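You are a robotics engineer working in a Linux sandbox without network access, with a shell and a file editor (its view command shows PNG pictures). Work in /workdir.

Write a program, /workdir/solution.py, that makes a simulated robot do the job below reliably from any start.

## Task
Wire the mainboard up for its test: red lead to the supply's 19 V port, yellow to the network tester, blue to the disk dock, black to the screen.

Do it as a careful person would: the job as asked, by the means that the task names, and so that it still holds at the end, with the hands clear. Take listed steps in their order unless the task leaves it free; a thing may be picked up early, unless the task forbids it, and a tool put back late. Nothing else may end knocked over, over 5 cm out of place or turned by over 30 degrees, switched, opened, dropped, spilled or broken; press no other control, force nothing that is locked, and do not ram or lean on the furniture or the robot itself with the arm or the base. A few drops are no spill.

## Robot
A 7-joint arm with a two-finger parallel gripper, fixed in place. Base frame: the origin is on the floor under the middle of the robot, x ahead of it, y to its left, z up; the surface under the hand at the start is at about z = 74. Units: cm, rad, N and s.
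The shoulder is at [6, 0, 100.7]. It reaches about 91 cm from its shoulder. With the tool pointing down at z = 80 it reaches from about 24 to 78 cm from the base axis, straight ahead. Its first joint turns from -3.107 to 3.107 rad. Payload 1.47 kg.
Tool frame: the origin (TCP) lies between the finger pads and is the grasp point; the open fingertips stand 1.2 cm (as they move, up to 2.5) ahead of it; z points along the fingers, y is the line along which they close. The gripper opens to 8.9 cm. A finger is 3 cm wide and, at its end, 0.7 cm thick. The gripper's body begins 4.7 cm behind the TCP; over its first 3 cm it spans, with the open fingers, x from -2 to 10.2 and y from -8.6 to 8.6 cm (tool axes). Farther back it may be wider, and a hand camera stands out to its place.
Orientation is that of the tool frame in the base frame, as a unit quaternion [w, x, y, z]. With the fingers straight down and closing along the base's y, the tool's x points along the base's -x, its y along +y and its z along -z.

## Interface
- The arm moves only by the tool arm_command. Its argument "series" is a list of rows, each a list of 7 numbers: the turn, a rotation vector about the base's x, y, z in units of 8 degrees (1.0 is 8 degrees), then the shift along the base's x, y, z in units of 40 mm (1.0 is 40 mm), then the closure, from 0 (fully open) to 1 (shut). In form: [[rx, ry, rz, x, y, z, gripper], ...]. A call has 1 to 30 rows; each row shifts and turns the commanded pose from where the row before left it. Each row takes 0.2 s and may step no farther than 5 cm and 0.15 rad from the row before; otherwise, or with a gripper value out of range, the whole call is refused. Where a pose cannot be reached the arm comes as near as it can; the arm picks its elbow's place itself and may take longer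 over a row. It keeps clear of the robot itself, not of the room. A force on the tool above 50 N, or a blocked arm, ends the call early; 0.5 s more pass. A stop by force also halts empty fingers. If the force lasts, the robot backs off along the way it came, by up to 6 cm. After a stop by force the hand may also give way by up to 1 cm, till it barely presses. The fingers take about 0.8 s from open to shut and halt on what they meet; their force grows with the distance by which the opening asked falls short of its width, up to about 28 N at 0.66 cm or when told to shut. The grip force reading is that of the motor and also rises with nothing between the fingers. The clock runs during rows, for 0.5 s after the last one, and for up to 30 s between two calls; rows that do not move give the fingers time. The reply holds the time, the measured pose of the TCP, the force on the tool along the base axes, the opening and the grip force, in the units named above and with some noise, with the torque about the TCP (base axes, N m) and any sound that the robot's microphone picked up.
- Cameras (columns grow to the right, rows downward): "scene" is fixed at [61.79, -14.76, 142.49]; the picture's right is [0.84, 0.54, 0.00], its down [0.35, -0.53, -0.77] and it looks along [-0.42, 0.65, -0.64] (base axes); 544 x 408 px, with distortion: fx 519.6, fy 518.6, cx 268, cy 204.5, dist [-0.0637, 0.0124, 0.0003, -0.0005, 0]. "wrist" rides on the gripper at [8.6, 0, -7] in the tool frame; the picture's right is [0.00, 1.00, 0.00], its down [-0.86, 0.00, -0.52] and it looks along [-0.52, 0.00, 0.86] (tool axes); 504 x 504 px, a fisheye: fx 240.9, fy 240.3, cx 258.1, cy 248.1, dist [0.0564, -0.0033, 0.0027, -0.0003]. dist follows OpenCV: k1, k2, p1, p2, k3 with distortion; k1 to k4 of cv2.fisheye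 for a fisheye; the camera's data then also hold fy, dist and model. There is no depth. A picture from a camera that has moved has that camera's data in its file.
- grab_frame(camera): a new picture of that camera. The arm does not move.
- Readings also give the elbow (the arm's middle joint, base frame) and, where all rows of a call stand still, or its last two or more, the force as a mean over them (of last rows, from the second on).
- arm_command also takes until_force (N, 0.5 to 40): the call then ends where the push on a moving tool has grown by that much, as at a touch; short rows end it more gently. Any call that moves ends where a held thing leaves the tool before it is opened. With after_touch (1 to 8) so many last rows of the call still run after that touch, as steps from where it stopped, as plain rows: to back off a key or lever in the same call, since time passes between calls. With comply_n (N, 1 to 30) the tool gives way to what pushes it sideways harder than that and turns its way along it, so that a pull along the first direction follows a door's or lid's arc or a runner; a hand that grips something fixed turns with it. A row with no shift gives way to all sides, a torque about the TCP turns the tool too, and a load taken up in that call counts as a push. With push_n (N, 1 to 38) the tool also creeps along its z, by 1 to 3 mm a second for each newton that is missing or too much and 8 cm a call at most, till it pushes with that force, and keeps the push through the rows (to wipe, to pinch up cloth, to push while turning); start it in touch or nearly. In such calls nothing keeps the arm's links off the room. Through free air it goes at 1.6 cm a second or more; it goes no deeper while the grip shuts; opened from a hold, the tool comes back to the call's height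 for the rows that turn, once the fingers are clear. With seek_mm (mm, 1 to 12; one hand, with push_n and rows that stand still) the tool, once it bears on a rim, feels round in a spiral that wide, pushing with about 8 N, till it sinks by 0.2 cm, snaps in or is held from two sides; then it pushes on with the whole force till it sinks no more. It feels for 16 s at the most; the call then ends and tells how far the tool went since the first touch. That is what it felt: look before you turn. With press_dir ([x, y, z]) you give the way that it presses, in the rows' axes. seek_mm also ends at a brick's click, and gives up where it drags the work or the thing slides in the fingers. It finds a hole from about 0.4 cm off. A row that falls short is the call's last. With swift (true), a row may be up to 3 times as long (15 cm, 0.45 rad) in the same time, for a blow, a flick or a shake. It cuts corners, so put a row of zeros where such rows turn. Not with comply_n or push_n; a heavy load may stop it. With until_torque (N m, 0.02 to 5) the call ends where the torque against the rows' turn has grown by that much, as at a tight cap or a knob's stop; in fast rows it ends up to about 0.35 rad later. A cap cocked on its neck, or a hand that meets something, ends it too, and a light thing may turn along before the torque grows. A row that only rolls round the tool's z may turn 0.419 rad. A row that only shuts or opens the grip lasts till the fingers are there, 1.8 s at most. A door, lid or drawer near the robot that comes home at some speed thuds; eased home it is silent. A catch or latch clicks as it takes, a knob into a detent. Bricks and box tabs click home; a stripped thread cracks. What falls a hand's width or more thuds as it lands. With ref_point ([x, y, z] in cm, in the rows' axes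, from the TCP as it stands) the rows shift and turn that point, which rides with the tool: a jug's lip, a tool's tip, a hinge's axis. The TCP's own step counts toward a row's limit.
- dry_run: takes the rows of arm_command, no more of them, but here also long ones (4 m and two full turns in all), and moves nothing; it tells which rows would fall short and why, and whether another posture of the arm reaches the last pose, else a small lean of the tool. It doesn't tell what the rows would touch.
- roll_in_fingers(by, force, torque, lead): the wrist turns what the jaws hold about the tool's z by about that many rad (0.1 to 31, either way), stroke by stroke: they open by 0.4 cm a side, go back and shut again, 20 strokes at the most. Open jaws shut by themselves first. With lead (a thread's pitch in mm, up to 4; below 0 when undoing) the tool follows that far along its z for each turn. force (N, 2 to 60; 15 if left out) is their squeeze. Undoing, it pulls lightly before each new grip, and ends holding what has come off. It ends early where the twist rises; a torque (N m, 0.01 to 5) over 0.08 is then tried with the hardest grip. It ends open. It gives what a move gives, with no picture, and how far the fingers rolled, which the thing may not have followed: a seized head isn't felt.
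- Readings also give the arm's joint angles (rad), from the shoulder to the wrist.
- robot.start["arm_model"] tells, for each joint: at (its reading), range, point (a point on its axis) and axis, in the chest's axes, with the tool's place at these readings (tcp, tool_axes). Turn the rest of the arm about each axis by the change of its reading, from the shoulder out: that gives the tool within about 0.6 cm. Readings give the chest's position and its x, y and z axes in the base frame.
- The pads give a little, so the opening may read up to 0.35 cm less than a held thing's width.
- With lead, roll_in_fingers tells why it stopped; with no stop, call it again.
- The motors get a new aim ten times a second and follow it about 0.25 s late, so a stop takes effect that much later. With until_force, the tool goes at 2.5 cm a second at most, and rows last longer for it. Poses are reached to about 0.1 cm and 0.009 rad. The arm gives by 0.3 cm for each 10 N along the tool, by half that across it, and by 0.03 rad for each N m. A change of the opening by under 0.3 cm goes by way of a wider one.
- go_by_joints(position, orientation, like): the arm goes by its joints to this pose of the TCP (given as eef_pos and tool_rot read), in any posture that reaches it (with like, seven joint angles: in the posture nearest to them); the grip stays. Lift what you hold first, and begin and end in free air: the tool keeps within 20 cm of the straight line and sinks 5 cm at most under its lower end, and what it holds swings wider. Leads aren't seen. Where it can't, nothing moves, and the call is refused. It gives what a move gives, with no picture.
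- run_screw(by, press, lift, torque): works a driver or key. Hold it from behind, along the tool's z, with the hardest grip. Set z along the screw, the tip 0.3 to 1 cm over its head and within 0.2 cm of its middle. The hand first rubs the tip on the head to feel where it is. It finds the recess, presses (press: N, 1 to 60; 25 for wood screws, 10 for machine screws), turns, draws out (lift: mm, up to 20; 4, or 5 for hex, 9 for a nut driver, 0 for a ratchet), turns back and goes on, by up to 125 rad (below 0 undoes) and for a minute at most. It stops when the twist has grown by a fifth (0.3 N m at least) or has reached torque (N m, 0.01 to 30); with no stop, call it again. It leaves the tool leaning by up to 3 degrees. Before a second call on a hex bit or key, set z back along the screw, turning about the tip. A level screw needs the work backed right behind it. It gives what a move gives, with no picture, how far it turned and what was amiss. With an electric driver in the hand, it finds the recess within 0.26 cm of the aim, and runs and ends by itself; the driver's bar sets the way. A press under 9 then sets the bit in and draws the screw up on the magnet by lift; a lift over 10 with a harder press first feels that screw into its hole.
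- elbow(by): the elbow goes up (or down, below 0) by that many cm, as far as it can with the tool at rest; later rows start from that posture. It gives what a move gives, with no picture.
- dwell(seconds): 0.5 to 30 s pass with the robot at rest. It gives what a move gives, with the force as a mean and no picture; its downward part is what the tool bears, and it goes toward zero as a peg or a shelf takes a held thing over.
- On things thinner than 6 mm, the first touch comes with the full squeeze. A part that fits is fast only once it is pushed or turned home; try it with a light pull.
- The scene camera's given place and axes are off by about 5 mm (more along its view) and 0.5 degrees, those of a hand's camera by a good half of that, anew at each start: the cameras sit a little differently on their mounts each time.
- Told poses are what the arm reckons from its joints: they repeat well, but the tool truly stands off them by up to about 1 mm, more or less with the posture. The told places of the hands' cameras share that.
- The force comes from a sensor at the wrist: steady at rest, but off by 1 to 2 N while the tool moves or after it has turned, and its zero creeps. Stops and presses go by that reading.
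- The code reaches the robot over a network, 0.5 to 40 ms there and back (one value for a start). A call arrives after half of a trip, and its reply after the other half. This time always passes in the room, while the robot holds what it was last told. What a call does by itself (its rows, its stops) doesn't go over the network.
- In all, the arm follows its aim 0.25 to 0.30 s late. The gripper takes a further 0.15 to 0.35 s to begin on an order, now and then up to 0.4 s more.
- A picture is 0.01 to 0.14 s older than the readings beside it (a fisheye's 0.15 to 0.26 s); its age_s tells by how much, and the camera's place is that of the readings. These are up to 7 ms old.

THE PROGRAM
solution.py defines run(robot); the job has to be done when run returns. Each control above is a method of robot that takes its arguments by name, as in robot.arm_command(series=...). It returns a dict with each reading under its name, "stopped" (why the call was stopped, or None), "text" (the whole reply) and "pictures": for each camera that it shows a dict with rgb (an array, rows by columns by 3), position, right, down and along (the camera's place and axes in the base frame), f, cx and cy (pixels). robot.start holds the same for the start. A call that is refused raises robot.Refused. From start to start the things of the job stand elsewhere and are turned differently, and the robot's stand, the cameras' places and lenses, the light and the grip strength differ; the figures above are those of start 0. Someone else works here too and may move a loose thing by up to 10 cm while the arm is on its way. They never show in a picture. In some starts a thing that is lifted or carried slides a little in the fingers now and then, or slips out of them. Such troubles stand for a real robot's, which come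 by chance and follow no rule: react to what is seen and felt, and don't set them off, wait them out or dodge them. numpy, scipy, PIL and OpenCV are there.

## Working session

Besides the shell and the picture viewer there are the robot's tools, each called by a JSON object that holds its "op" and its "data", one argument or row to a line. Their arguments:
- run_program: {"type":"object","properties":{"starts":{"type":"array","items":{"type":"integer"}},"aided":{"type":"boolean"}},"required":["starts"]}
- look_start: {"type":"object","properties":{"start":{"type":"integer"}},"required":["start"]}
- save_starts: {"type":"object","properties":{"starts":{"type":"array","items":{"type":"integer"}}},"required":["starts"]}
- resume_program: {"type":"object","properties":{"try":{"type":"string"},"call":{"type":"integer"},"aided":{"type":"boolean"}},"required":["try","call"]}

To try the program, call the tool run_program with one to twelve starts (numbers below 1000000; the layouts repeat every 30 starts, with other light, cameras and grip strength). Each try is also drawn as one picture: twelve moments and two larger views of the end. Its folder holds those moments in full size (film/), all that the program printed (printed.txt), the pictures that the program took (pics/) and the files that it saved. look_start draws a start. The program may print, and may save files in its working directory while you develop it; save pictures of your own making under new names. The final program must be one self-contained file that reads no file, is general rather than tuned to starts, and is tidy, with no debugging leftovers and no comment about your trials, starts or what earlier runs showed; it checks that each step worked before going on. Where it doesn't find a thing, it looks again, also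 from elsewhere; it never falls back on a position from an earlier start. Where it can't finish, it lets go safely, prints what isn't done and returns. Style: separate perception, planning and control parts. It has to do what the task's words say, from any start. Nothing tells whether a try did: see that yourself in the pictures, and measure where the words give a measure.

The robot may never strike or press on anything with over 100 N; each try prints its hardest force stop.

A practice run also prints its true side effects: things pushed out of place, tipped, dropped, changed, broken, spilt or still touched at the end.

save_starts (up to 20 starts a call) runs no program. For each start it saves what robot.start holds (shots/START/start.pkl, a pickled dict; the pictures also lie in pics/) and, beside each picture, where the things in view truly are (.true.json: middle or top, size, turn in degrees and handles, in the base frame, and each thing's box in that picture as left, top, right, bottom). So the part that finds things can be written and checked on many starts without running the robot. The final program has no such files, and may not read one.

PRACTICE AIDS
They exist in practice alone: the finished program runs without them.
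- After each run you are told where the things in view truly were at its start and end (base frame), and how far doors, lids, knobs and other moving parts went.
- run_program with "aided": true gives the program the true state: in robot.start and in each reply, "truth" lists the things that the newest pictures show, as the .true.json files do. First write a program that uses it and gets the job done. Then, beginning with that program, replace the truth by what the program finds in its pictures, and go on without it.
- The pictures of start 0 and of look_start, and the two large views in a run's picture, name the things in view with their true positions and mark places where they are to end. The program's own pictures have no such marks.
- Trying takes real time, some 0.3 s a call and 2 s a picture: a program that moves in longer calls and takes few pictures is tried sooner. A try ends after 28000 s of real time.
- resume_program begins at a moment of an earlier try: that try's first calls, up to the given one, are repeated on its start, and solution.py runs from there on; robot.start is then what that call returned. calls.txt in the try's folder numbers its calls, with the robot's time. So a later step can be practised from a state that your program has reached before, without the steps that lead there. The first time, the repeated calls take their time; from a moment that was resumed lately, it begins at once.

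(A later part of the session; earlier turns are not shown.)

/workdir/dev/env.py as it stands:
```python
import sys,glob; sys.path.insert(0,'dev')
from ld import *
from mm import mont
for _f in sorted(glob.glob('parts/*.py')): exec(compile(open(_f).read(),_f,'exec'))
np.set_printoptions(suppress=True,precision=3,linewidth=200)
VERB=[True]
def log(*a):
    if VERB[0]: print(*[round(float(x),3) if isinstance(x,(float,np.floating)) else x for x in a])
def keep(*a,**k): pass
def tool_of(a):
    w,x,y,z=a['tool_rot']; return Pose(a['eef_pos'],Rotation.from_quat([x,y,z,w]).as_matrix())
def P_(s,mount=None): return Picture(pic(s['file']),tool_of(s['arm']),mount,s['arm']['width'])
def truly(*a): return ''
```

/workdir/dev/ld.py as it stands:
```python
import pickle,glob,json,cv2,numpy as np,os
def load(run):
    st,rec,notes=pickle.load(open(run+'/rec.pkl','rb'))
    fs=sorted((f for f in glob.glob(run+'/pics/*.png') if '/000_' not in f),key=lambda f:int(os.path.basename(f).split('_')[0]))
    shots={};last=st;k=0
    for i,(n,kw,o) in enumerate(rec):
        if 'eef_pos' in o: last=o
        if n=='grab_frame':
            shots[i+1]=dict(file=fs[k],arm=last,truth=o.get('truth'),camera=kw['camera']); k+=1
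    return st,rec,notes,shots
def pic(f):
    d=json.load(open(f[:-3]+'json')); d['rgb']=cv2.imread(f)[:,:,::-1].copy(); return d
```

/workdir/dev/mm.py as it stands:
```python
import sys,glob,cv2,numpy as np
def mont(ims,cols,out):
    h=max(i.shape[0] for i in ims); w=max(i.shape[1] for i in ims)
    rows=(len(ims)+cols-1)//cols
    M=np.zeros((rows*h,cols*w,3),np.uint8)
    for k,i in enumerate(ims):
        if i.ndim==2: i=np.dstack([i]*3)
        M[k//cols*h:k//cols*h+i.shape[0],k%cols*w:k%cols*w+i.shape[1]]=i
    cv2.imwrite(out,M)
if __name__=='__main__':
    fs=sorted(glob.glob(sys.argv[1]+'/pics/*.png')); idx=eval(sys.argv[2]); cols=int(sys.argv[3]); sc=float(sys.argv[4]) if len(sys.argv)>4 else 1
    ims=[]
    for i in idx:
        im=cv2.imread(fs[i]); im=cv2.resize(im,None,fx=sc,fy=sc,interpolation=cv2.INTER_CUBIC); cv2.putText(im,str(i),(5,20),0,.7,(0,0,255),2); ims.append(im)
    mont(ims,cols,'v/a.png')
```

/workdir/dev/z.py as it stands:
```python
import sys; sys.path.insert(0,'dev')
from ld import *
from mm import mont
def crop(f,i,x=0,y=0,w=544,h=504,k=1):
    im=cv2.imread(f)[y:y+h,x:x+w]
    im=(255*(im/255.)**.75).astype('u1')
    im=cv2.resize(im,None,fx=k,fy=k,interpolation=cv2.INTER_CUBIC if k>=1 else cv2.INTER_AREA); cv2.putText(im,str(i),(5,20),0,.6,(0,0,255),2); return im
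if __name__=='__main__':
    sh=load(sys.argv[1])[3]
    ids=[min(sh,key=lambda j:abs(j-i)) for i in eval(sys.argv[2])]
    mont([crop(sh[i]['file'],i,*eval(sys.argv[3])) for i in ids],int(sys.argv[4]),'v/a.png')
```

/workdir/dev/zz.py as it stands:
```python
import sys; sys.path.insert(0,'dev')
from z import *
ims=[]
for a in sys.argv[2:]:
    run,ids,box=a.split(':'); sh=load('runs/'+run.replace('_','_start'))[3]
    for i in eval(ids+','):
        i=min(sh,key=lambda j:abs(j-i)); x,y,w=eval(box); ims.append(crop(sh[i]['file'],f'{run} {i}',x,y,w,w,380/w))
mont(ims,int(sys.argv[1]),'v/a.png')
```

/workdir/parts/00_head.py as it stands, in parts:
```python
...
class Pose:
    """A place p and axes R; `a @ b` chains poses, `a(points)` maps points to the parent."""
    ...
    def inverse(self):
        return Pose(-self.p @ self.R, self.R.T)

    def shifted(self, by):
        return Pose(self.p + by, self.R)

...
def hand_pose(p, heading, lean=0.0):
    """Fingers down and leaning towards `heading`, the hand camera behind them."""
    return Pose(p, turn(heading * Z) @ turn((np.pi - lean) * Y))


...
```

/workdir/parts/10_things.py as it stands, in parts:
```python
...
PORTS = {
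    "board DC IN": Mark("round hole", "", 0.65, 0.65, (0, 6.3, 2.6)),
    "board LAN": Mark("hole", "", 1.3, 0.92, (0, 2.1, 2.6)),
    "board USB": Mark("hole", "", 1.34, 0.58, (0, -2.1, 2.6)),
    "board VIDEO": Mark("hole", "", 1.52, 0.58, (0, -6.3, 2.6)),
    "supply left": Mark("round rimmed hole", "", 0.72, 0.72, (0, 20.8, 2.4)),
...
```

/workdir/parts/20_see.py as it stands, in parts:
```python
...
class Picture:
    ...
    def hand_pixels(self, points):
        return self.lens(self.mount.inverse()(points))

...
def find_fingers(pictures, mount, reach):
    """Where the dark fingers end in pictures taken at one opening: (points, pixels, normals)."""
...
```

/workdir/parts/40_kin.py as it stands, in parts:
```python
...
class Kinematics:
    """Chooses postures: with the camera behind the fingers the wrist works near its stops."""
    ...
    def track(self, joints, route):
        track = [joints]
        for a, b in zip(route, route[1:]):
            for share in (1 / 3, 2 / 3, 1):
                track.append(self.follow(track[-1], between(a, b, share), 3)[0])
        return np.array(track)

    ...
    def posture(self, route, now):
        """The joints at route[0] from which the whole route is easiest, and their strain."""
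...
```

View /workdir/v/a.png

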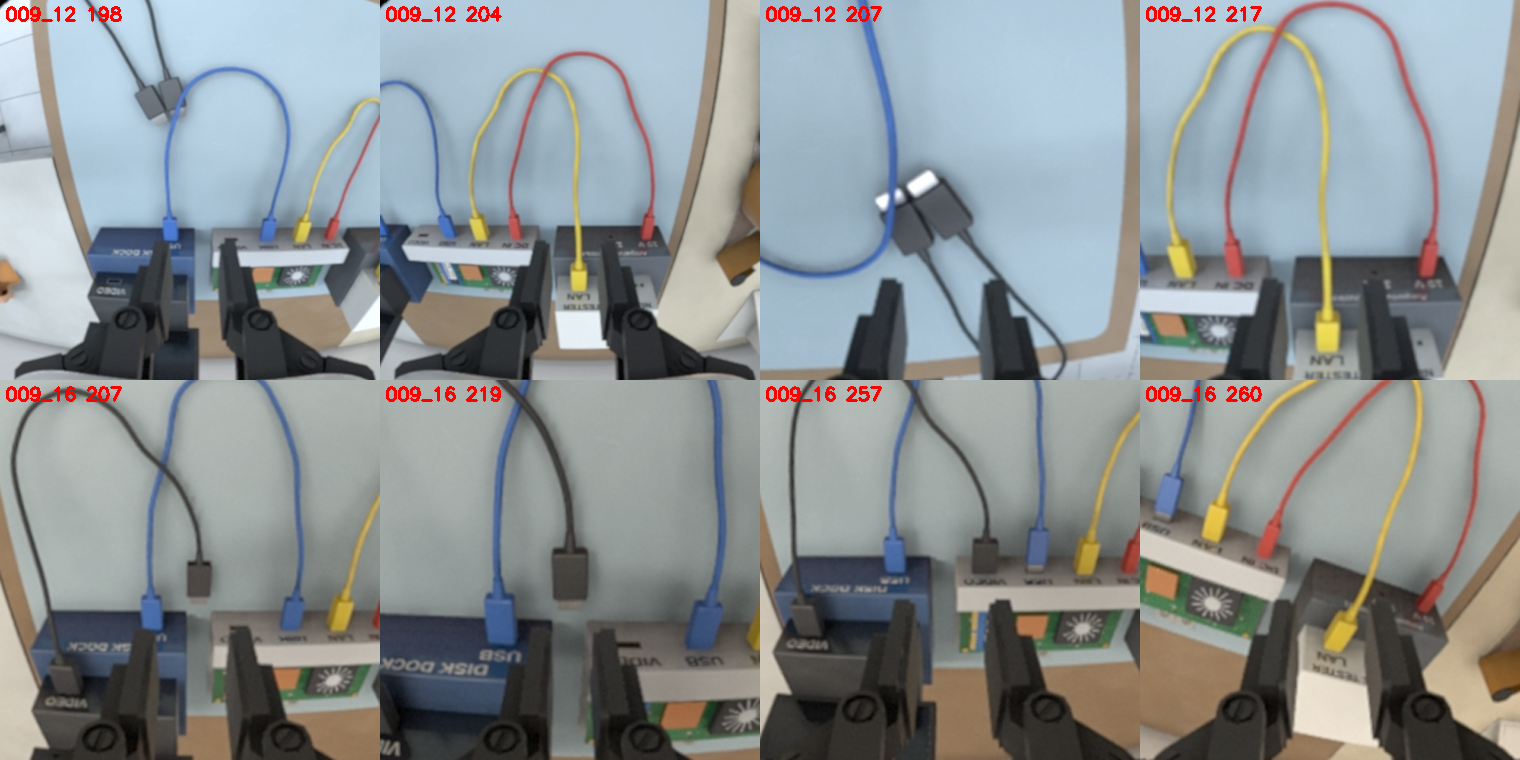

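```bash
cd /workdir && for d in runs/00[89]*; do echo -n "${d:5} "; grep calib $d/log.txt | cut -c11-200 | tr -d '\n'; grep SEATED $d/log.txt | sed 's/.*\[//;s/\]//' | awk '{x+=$1;y+=$2;z+=$3}END{printf " seat %.2f %.2f %.2f\n",x/NR,y/NR,z/NR}'; done;  grep -E "^\[(23[3-9]|24[0-9]|25[0-3])\]" runs/009_start16/log.txt | grep -v cand | cut -c1-125; python3 - <<'E'
exec(open('dev/env.py').read())
for d,port,r in (('009_start16','board USB',(225,258)),('009_start14','dock USB',(195,215)),('009_start8','dock USB',(184,194)),('008_start0','board DC IN',(105,117))):
    st,rec,notes,sh=load('runs/'+d); B=Pose(*notes[0][2]['B'])
    for i in range(*r):
        if i in sh:
            for t in sh[i]['truth']:
                if 'plug' in t['name'] and np.linalg.norm(B.inverse()(t['centre'])-PORTS[port].place)<2.6: print(d,i,t['centre'],t['yaw'],t['tilt'])
E
python3 dev/zz.py 4 009_16:233,235,241,245:60,30,380 009_14:202,204,211,215:60,30,380
```

```text
008_start0  42 [40.759 50.836 74.015  0.784 -0.032 -0.037  0.105  0.002  0.002  0.004] 0.179 68 0.059 seat -0.06 0.03 0.01
008_start1  42 [47.839 50.863 74.039  0.785 -0.193 -0.202 -0.198 -0.012 -0.001  0.003] 0.22 68 0.099 seat -0.03 0.06 0.02
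008_start2  42 [40.619 43.706 73.86   0.784  0.203 -0.179  0.205 -0.     0.003  0.004] 0.125 68 0.088 seat 0.02 0.01 0.02
008_start3  42 [44.309 40.31  74.071  0.784  0.105 -0.231  0.481  0.001  0.002 -0.006] 0.373 68 0.07 seat -0.09 -0.01 0.03
008_start4  40 [40.679 43.824 74.042  0.784  0.039 -0.156  0.306 -0.004  0.001  0.001] 0.091 68 0.066 seat -0.05 -0.01 0.01
008_start5  39 [40.693 43.688 73.968  0.782 -0.12  -0.094 -0.341 -0.001  0.005  0.003] 0.138 68 0.062 seat 0.01 0.05 0.02
009_start10  40 [51.324 47.24  73.908  0.784 -0.156  0.297  0.129 -0.008  0.002  0.003] 0.168 68 0.089 seat 0.02 0.05 0.01
009_start11  42 [40.702 43.787 74.044  0.785  0.026 -0.175  0.246 -0.006  0.002 -0.005] 0.108 68 0.103 seat -0.01 0.03 0.00
009_start12  38 [47.668 43.805 73.898  0.785  0.285  0.132  0.268  0.002  0.004 -0.007] 0.184 68 0.11 seat -0.01 -0.04 0.02
009_start13  41 [33.655 50.867 73.912  0.784 -0.174 -0.066 -0.142 -0.005 -0.001 -0.002] 0.26 68 0.087 seat -0.03 0.04 0.00
009_start14  42 [40.7   50.823 73.979  0.785  0.103 -0.077  0.484 -0.003 -0.002  0.003] 0.203 68 0.079 seat -0.05 0.03 -0.01
009_start15  41 [47.749 50.95  74.052  0.788 -0.106  0.237  0.117 -0.006 -0.003  0.   ] 0.126 68 0.104 seat -0.06 -0.01 0.03
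009_start16  39 [51.251 40.216 73.901  0.784 -0.265  0.143 -0.156  0.003  0.002 -0.002] 0.109 68 0.084 seat -0.00 -0.00 0.02
009_start30  40 [40.701 50.857 74.001  0.785  0.119 -0.329 -0.273 -0.005  0.001  0.004] 0.187 68 0.067 seat -0.04 0.06 0.01
009_start31  40 [47.738 50.868 74.041  0.787  0.122  0.185 -0.105 -0.001  0.007 -0.001] 0.193 68 0.059 seat -0.00 0.02 0.02
009_start6  41 [44.226 47.285 73.962  0.787  0.107 -0.398  0.407 -0.002  0.001  0.002] 0.125 68 0.093 seat -0.01 -0.03 0.01
009_start8  42 [44.11  54.466 74.05   0.785  0.028 -0.209 -0.067 -0.008 -0.001 -0.005] 0.264 68 0.054 seat -0.00 -0.05 0.04
009_start9  41 [51.635 47.093 74.087  0.781  0.175  0.017  0.653 -0.005 -0.003  0.005] 0.11 68 0.079 seat 0.01 0.19 0.02
[233] hover black board VIDEO 0.302 2.5
[234]    . arm t 349.4 d [ 4.97  5.66 -7.25] p [ 60.59 -12.49  84.58] F [-0.1 -0.5  0. ] M [ 0.05 -0.06  0.02] w 3.09 q3,7 0.
[235] close 0.952 [-0.033 -0.113  0.   ] true: d[-0.05  0.01  0.15] yaw 0 tilt 88 h 1.3
[235] take 0.3 2.5 3.1 True
[236]    . arm t 350.7 d [-0.43 -0.47 -0.09] p [ 60.21 -12.96  84.53] F [-0.1 -0.7  0.1] M [ 0.05 -0.05  0.02] w 3.09 q3,7 0.
[237]    . arm t 353.9 d [ 0.   0.  -6.4] p [ 60.17 -13.    78.14] F [-0.1 -0.  -0.4] M [-0.01 -0.    0.  ] w 3.09 q3,7 0.103
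[238]    . arm t 356.5 d [ 0.   0.  -1.6] p [ 60.2  -12.98  76.5 ] F [-0.3 -0.   0. ] M [ 0.01 -0.04 -0.01] w 3.09 q3,7 0.098
[239]    . arm t 357.9 d [0. 0. 0.] p [ 60.2  -12.96  76.59] F [-0.1 -0.1 -0. ] M [ 0.01 -0.01  0.  ] w 2.07 q3,7 0.099 2.327
[240]    . arm t 359.4 d [0. 0. 0.] p [ 60.18 -12.96  76.59] F [-0.1 -0.1 -0. ] M [ 0.02 -0.01  0.  ] w 2.01 q3,7 0.098 2.327
[241] held [-2.511  0.     2.146] 2.01 [0.09 0.02] true: d[-0.05 -0.01  0.15] yaw 0 tilt 88 h 1.2
[242]    . arm t 360.8 d [0.   0.   4.98] p [ 60.15 -13.02  81.55] F [0.3 0.  0. ] M [-0.01  0.04  0.  ] w 2.01 q3,7 0.103 2.
[243]    . arm t 362.6 d [-2.45 -1.13  0.  ] p [ 57.7  -14.04  81.59] F [ 0.3  0.6 -0.4] M [-0.06  0.06 -0.01] w 2.01 q3,7 -0
[244]    . arm t 364.2 d [ 0.   0.  -2.9] p [ 57.71 -14.08  78.65] F [ 0.4  0.7 -0.2] M [-0.06  0.06 -0.01] w 2.01 q3,7 -0.03
[245] stage board VIDEO [0.09 0.02] true: d[-0.05  0.    0.2 ] yaw 1 tilt 88 h 1.3
[246]    . arm t 365.6 d [ 2.7 -0.   0. ] p [ 60.48 -14.06  78.63] F [ 0.4  0.5 -0.1] M [-0.06  0.06 -0.01] w 2.01 q3,7 -0.03
[247]    . arm t 367.7 d [ 2. -0.  0.] p [ 61.4  -14.08  78.69] F [0.4 0.1 0. ] M [-0.    0.04  0.  ] w 2.01 q3,7 -0.037 2.95
[247] touch -0.14
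[248]    . arm t 371.2 d [0. 0. 0.] p [ 62.36 -14.09  78.75] F [-7.2  0.2  1.9] M [-0.01 -0.05  0.01] w 2.01 q3,7 -0.044 2.96
[248] seek -0.109 snap
[249]    . arm t 372.3 d [0. 0. 0.] p [ 62.36 -14.09  78.75] F [-0.8  0.  -0. ] M [-0.03 -0.06  0.02] w 2.01 q3,7 -0.044 2.96
[250]    . arm t 373.7 d [-0.14  0.    0.  ] p [ 62.36 -14.09  78.75] F [ 2.3 -0.6 -1.3] M [-0.03 -0.06  0.01] w 2.01 q3,7 -0
[250] pull 3.112 0.0
[251]    . arm t 374.5 d [ 0.14 -0.    0.  ] p [ 62.36 -14.09  78.75] F [ 0.   0.  -0.2] M [-0.04 -0.06  0.02] w 2.01 q3,7 -0
[251] SEATED board VIDEO [ 0.109 -0.009  0.001]
[252]    . arm t 376.1 d [0. 0. 0.] p [ 62.36 -14.09  78.75] F [-0.   0.1  0. ] M [-0.04 -0.02  0.  ] w 2.79 q3,7 -0.044 2.96
[253]    . arm t 377.3 d [0. 0. 6.] p [ 62.37 -14.11  84.74] F [ 0.1  0.1 -0.3] M [-0.01  0.03  0.  ] w 2.79 q3,7 -0.052 2.96
009_start16 233 [51.7, 37.7, 76.6] -45.0 89
009_start16 235 [51.7, 37.7, 76.6] -45.0 89
009_start16 241 [51.7, 37.7, 76.6] -45.0 90
009_start16 245 [51.3, 37.4, 76.1] -47.0 101
009_start16 257 [51.2, 37.3, 76.2] -46.0 100
009_start14 202 [49.0, 40.3, 76.4] -45.0 89
009_start14 205 [49.0, 40.3, 76.4] -45.0 89
009_start14 211 [49.0, 40.3, 76.2] -45.0 95
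009_start8 193 [52.4, 43.9, 76.5] -48.0 86
008_start0 105 [35.2, 54.3, 76.6] -45.0 89
008_start0 108 [35.2, 54.3, 76.6] -45.0 89
008_start0 116 [35.1, 54.4, 76.6] -48.0 90
```

View /workdir/v/a.png

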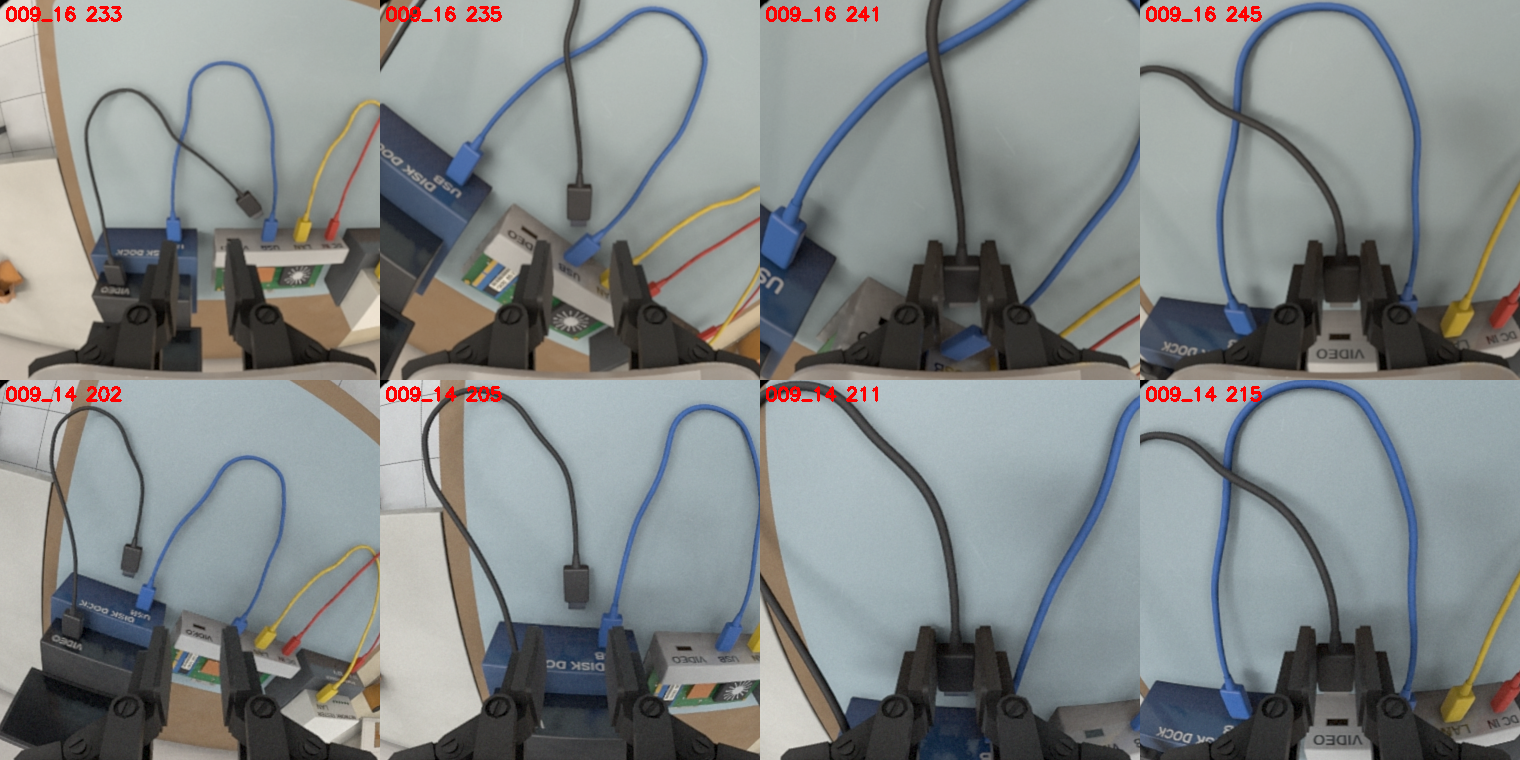

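```bash
cd /workdir && grep -E "close|held|stage|SEATED|touch" runs/009_start9/log.txt | grep -v " \. " | head -9 | cut -c1-140; cat > dev/t7.py <<'E'
exec(open('dev/env.py').read())
ims=[]
for d in ('009_start9','008_start2'):
    st,rec,notes,sh=load('runs/'+d); B,m=[Pose(*notes[0][2][k]) for k in 'Bm']
    ps=[P_(sh[i],m) for i in list(sh)[:5]]; print([p.opening for p in ps])
    pts,px,n=find_fingers(ps,m,0)
    im=np.mean([p.rgb for p in ps],0)[:,:,::-1]; im=(255*(im/255)**.6).astype('u1'); im=cv2.resize(im,None,fx=5,fy=5,interpolation=cv2.INTER_CUBIC)
    for a,b in zip(ps[0].hand_pixels(pts),px): cv2.circle(im,tuple((5*a+2).round().astype(int).tolist()),1,(0,255,0),-1); cv2.circle(im,tuple((5*b+2).round().astype(int).tolist()),1,(0,0,255),-1)
    ims.append(im[1380:1880,550:2050])
mont(ims,1,'v/a.png')
E
python3 dev/t7.py
```

```text
[17] close 0.954 [-0.05  -0.077  0.   ] true: d[-0.14  0.09 -0.14] yaw -0 tilt 90 h 1.3
[34] close 0.954 [-0.041 -0.133  0.   ] true: d[-0.03  0.22 -0.14] yaw -0 tilt 90 h 1.3
[50] close 0.945 [-0.022 -0.049  0.   ] true: d[-0.17  0.17 -0.14] yaw 0 tilt 90 h 1.1
[56] held [-1.884  0.     2.219] 1.08 [ 0.03 -0.01] true: d[-0.11  0.26 -0.03] yaw 0 tilt 90 h 1.1
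[60] stage supply left [ 0.03 -0.01] true: d[-0.12  0.23 -0.03] yaw 0 tilt 90 h 1.1
[62] touch -0.059
[66] SEATED supply left [-0.076  0.216  0.004]
[74] close 0.953 [-0.044 -0.011  0.   ] true: d[-0.08  0.3  -0.14] yaw 0 tilt 90 h 1.1
[80] held [-1.922  0.     2.235] 1.08 [ 0.   -0.01] true: d[-0.08  0.28 -0.03] yaw 0 tilt 90 h 1.1
[8.88, 8.88, 8.88, 8.88, 8.88]
[8.87, 8.87, 8.87, 8.87, 8.87]
```

View /workdir/v/a.png

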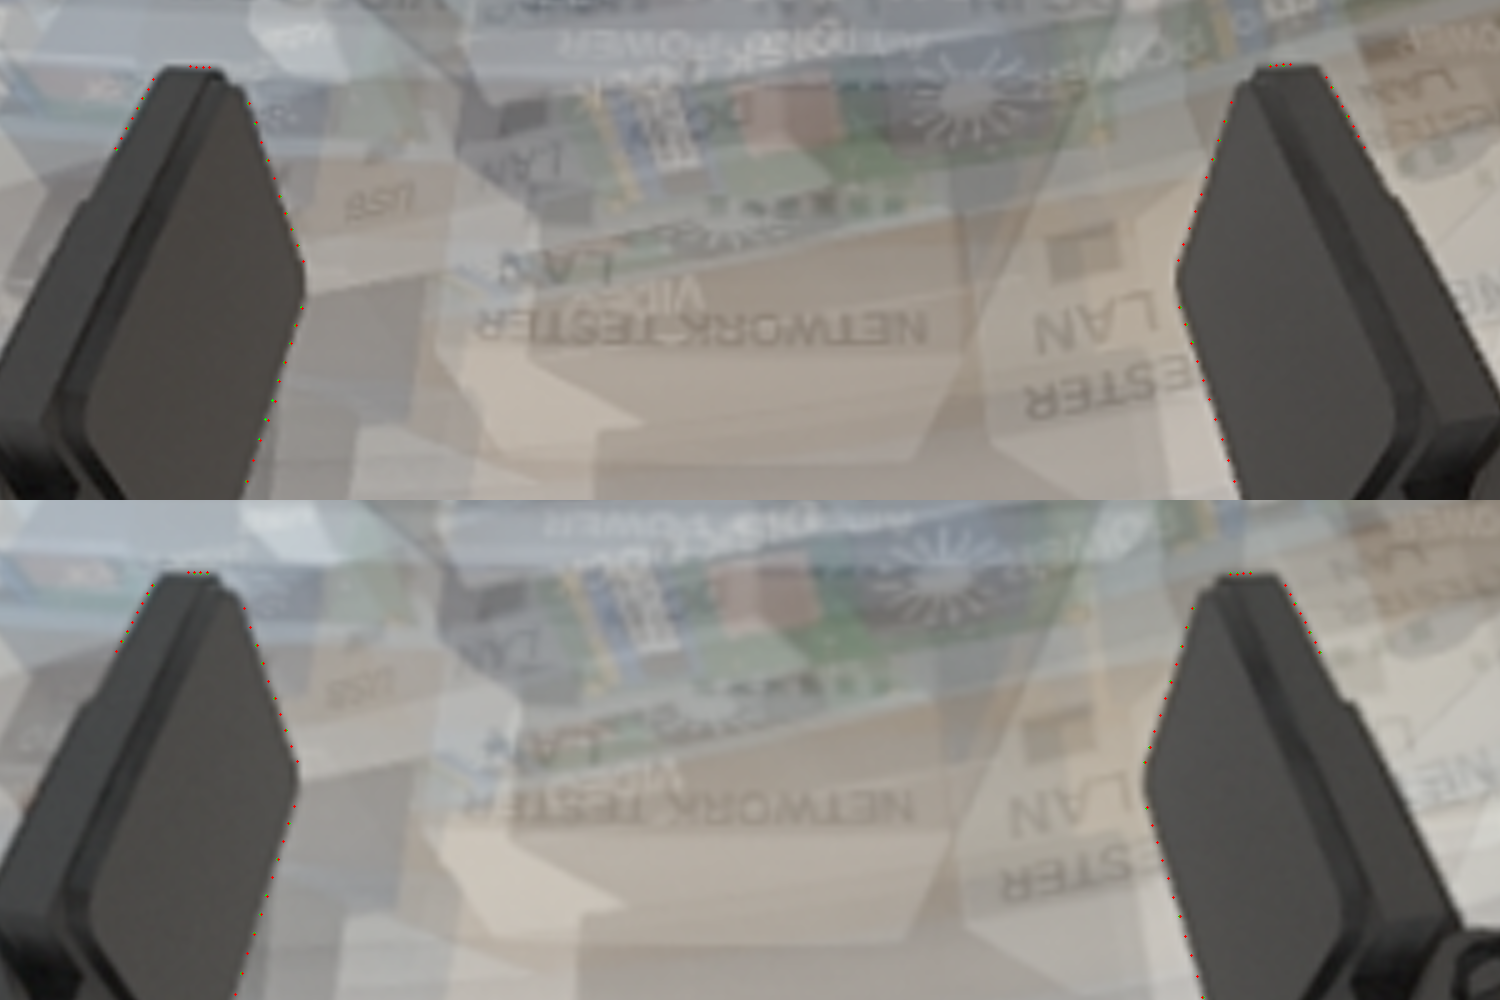

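```bash
cd /workdir && grep -E "^\[(1[0-9]|2[0-9])\] (cand red|hover)" runs/009_start11/log.txt | cut -c1-120;  grep -E "^\[(21[0-9]|22[0-9]|23[0-9]|24[0-9])\] (cand|hover)" runs/009_start10/log.txt | cut -c1-120; grep -E "^\[(17[6-9]|18[0-9])\]" runs/009_start8/log.txt | cut -c1-135; python3 - <<'E'
exec(open('dev/env.py').read())
st,rec,notes,sh=load('runs/009_start10'); B=Pose(*notes[0][2]['B']); K=Kinematics(st); print(K.low,K.high)
for p,h in (((-14,-23,2.7),-17),((-15,-21,2.7),-20),((-11,-21,2.7),-5)):
    g=B@hand_pose(p,np.radians(h)); r=[g.shifted(8*Z),g,B@hand_pose((.6,-19.6,9.3),0)]
    q,s=K.posture(r,np.zeros(7)); print(q,s,K.track(q,r)[-1])
E
python3 dev/zz.py 4 009_8:177,193,274:60,30,380 009_11:14:60,30,380
```

```text
[15] cand red [-0.319 10.455] -18 1.19 0.918 true: d[-0.08 -0.06 -0.09] yaw -1 tilt 90 h 1.1
[15] cand red [-2.474  4.584] -20 1.162 0.931 true: d[ 0.02 -0.06 -0.09] yaw 1 tilt 90 h 1.1
[15] cand red [-6.153  6.002] 158 0.616 0.761 true: d[-0.97  0.03 -0.09] yaw -177 tilt 90 h 1.1
[15] cand red [-3.856 11.488] 165 0.594 0.75 true: d[-0.6   0.05 -0.09] yaw 176 tilt 90 h 1.1
[15] hover red supply left 0.709 1.9
[219] cand black [-11.81  -24.086] -47 1.208 0.942 true: d[ 0.09 -0.11  0.04] yaw 1 tilt 90 h 1.1
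[219] cand black [ 1.74  -5.669] -3 0.753 0.62 true: d[-1.6  -0.74  2.14] yaw 3 tilt 89 h 1.3
[219] hover black screen VIDEO 0.035 1.9
[236] cand black [-13.43 -22.12] -62 1.199 0.941 true: d[ 0.07 -0.03  0.04] yaw 1 tilt 90 h 1.1
[236] cand black [ 1.718 -6.107] 2 0.784 0.599 true: d[-1.62 -0.03  2.14] yaw -2 tilt 89 h 1.3
[236] hover black screen VIDEO 0.0 1.9
[176]    . arm t 259.3 d [0. 0. 0.] p [64.93 -0.47 76.79] F [0.1 0.  0.1] M [-0.01  0.06  0.  ] w 1.61 q3,7 0.257 -2.124  
[177] held [-1.879  0.     2.294] 1.61 [0.45 0.08] true: d[ 0.02 -0.07  0.2 ] yaw 0 tilt 80 h 1.8
[178]    . arm t 260.7 d [0.   0.   5.11] p [64.93 -0.46 81.9 ] F [ 0.1  0.  -0.6] M [-0.01  0.02  0.01] w 1.61 q3,7 0.283 -2.138  
[179]    . arm t 262.6 d [-1.52 -5.52  0.  ] p [63.43 -5.95 81.9 ] F [0.1 0.3 0.2] M [-0.04  0.02  0.  ] w 1.61 q3,7 0.417 -2.986  
[180]    . arm t 264.1 d [ 0.   0.  -3.1] p [63.4  -5.91 78.78] F [ 0.2 -0.  -0. ] M [-0.    0.03  0.  ] w 1.61 q3,7 0.401 -2.965  
[181] stage dock USB [0.42 0.08] true: d[-0.02 -0.1   0.21] yaw -0 tilt 80 h 1.8
[182]    . arm t 265.4 d [ 2.7 -0.   0. ] p [66.16 -6.   78.82] F [-0.1  0.4  0.2] M [-0.06 -0.01 -0.01] w 1.61 q3,7 0.393 -2.972  
[183]    . arm t 267.5 d [ 2. -0.  0.] p [66.99 -5.95 78.84] F [-0.1  0.2 -0.4] M [ 0.01 -0.01 -0.02] w 1.61 q3,7 0.391 -2.974 {'until_
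[183] touch -0.078
[184]    . arm t 281.8 d [0. 0. 0.] p [67.87 -5.95 78.89] F [-7.9 -0.7  0.4] M [ 0.04 -0.05 -0.02] w 1.61 q3,7 0.386 -2.958 {'push_n': 
[184] seek 0.024 snap
[185]    . arm t 282.9 d [0. 0. 0.] p [67.87 -5.95 78.89] F [-0.5  0.1 -0.2] M [ 0.04 -0.04 -0.02] w 1.61 q3,7 0.386 -2.958  
[186]    . arm t 284.2 d [-0.14  0.    0.  ] p [67.85 -5.95 78.89] F [ 2.8  0.  -1.2] M [ 0.04 -0.1  -0.02] w 1.61 q3,7 0.386 -2.957  
[186] pull 3.217 0.014
[187]    . arm t 284.9 d [ 0.14 -0.    0.  ] p [67.87 -5.95 78.89] F [0.1 0.  0.2] M [ 0.05 -0.04 -0.02] w 1.61 q3,7 0.386 -2.958  
[187] SEATED dock USB [-0.021 -0.035  0.088]
[188]    . arm t 286.4 d [0. 0. 0.] p [67.87 -5.95 78.89] F [ 0.1 -0.1 -0.1] M [0.04 0.01 0.  ] w 2.45 q3,7 0.386 -2.958  
[189]    . arm t 287.5 d [0. 0. 6.] p [67.83 -6.01 84.87] F [ 0.2  0.1 -0.1] M [-0.    0.04  0.  ] w 2.45 q3,7 0.415 -2.976  
[-3.054 -2.025 -3.054 -0.052 -3.054 -1.658 -3.054] [3.054 2.059 3.054 3.159 3.054 3.107 3.054]
[ 0.611  0.437 -0.25   1.838  0.136  0.883  2.951] 0.5324841739520345 [ 0.593  0.915 -0.136  1.073  0.118  1.161  2.82 ]
[ 0.855  0.418 -0.484  1.912  0.25   0.871  2.95 ] 0.9498099788817678 [ 0.692  0.934 -0.315  1.069  0.273  1.177  2.751]
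[ 0.439  0.489 -0.     1.741  0.     0.912  2.884] 0.20178980763217813 [ 0.501  0.911  0.026  1.073 -0.022  1.158  2.884]
```

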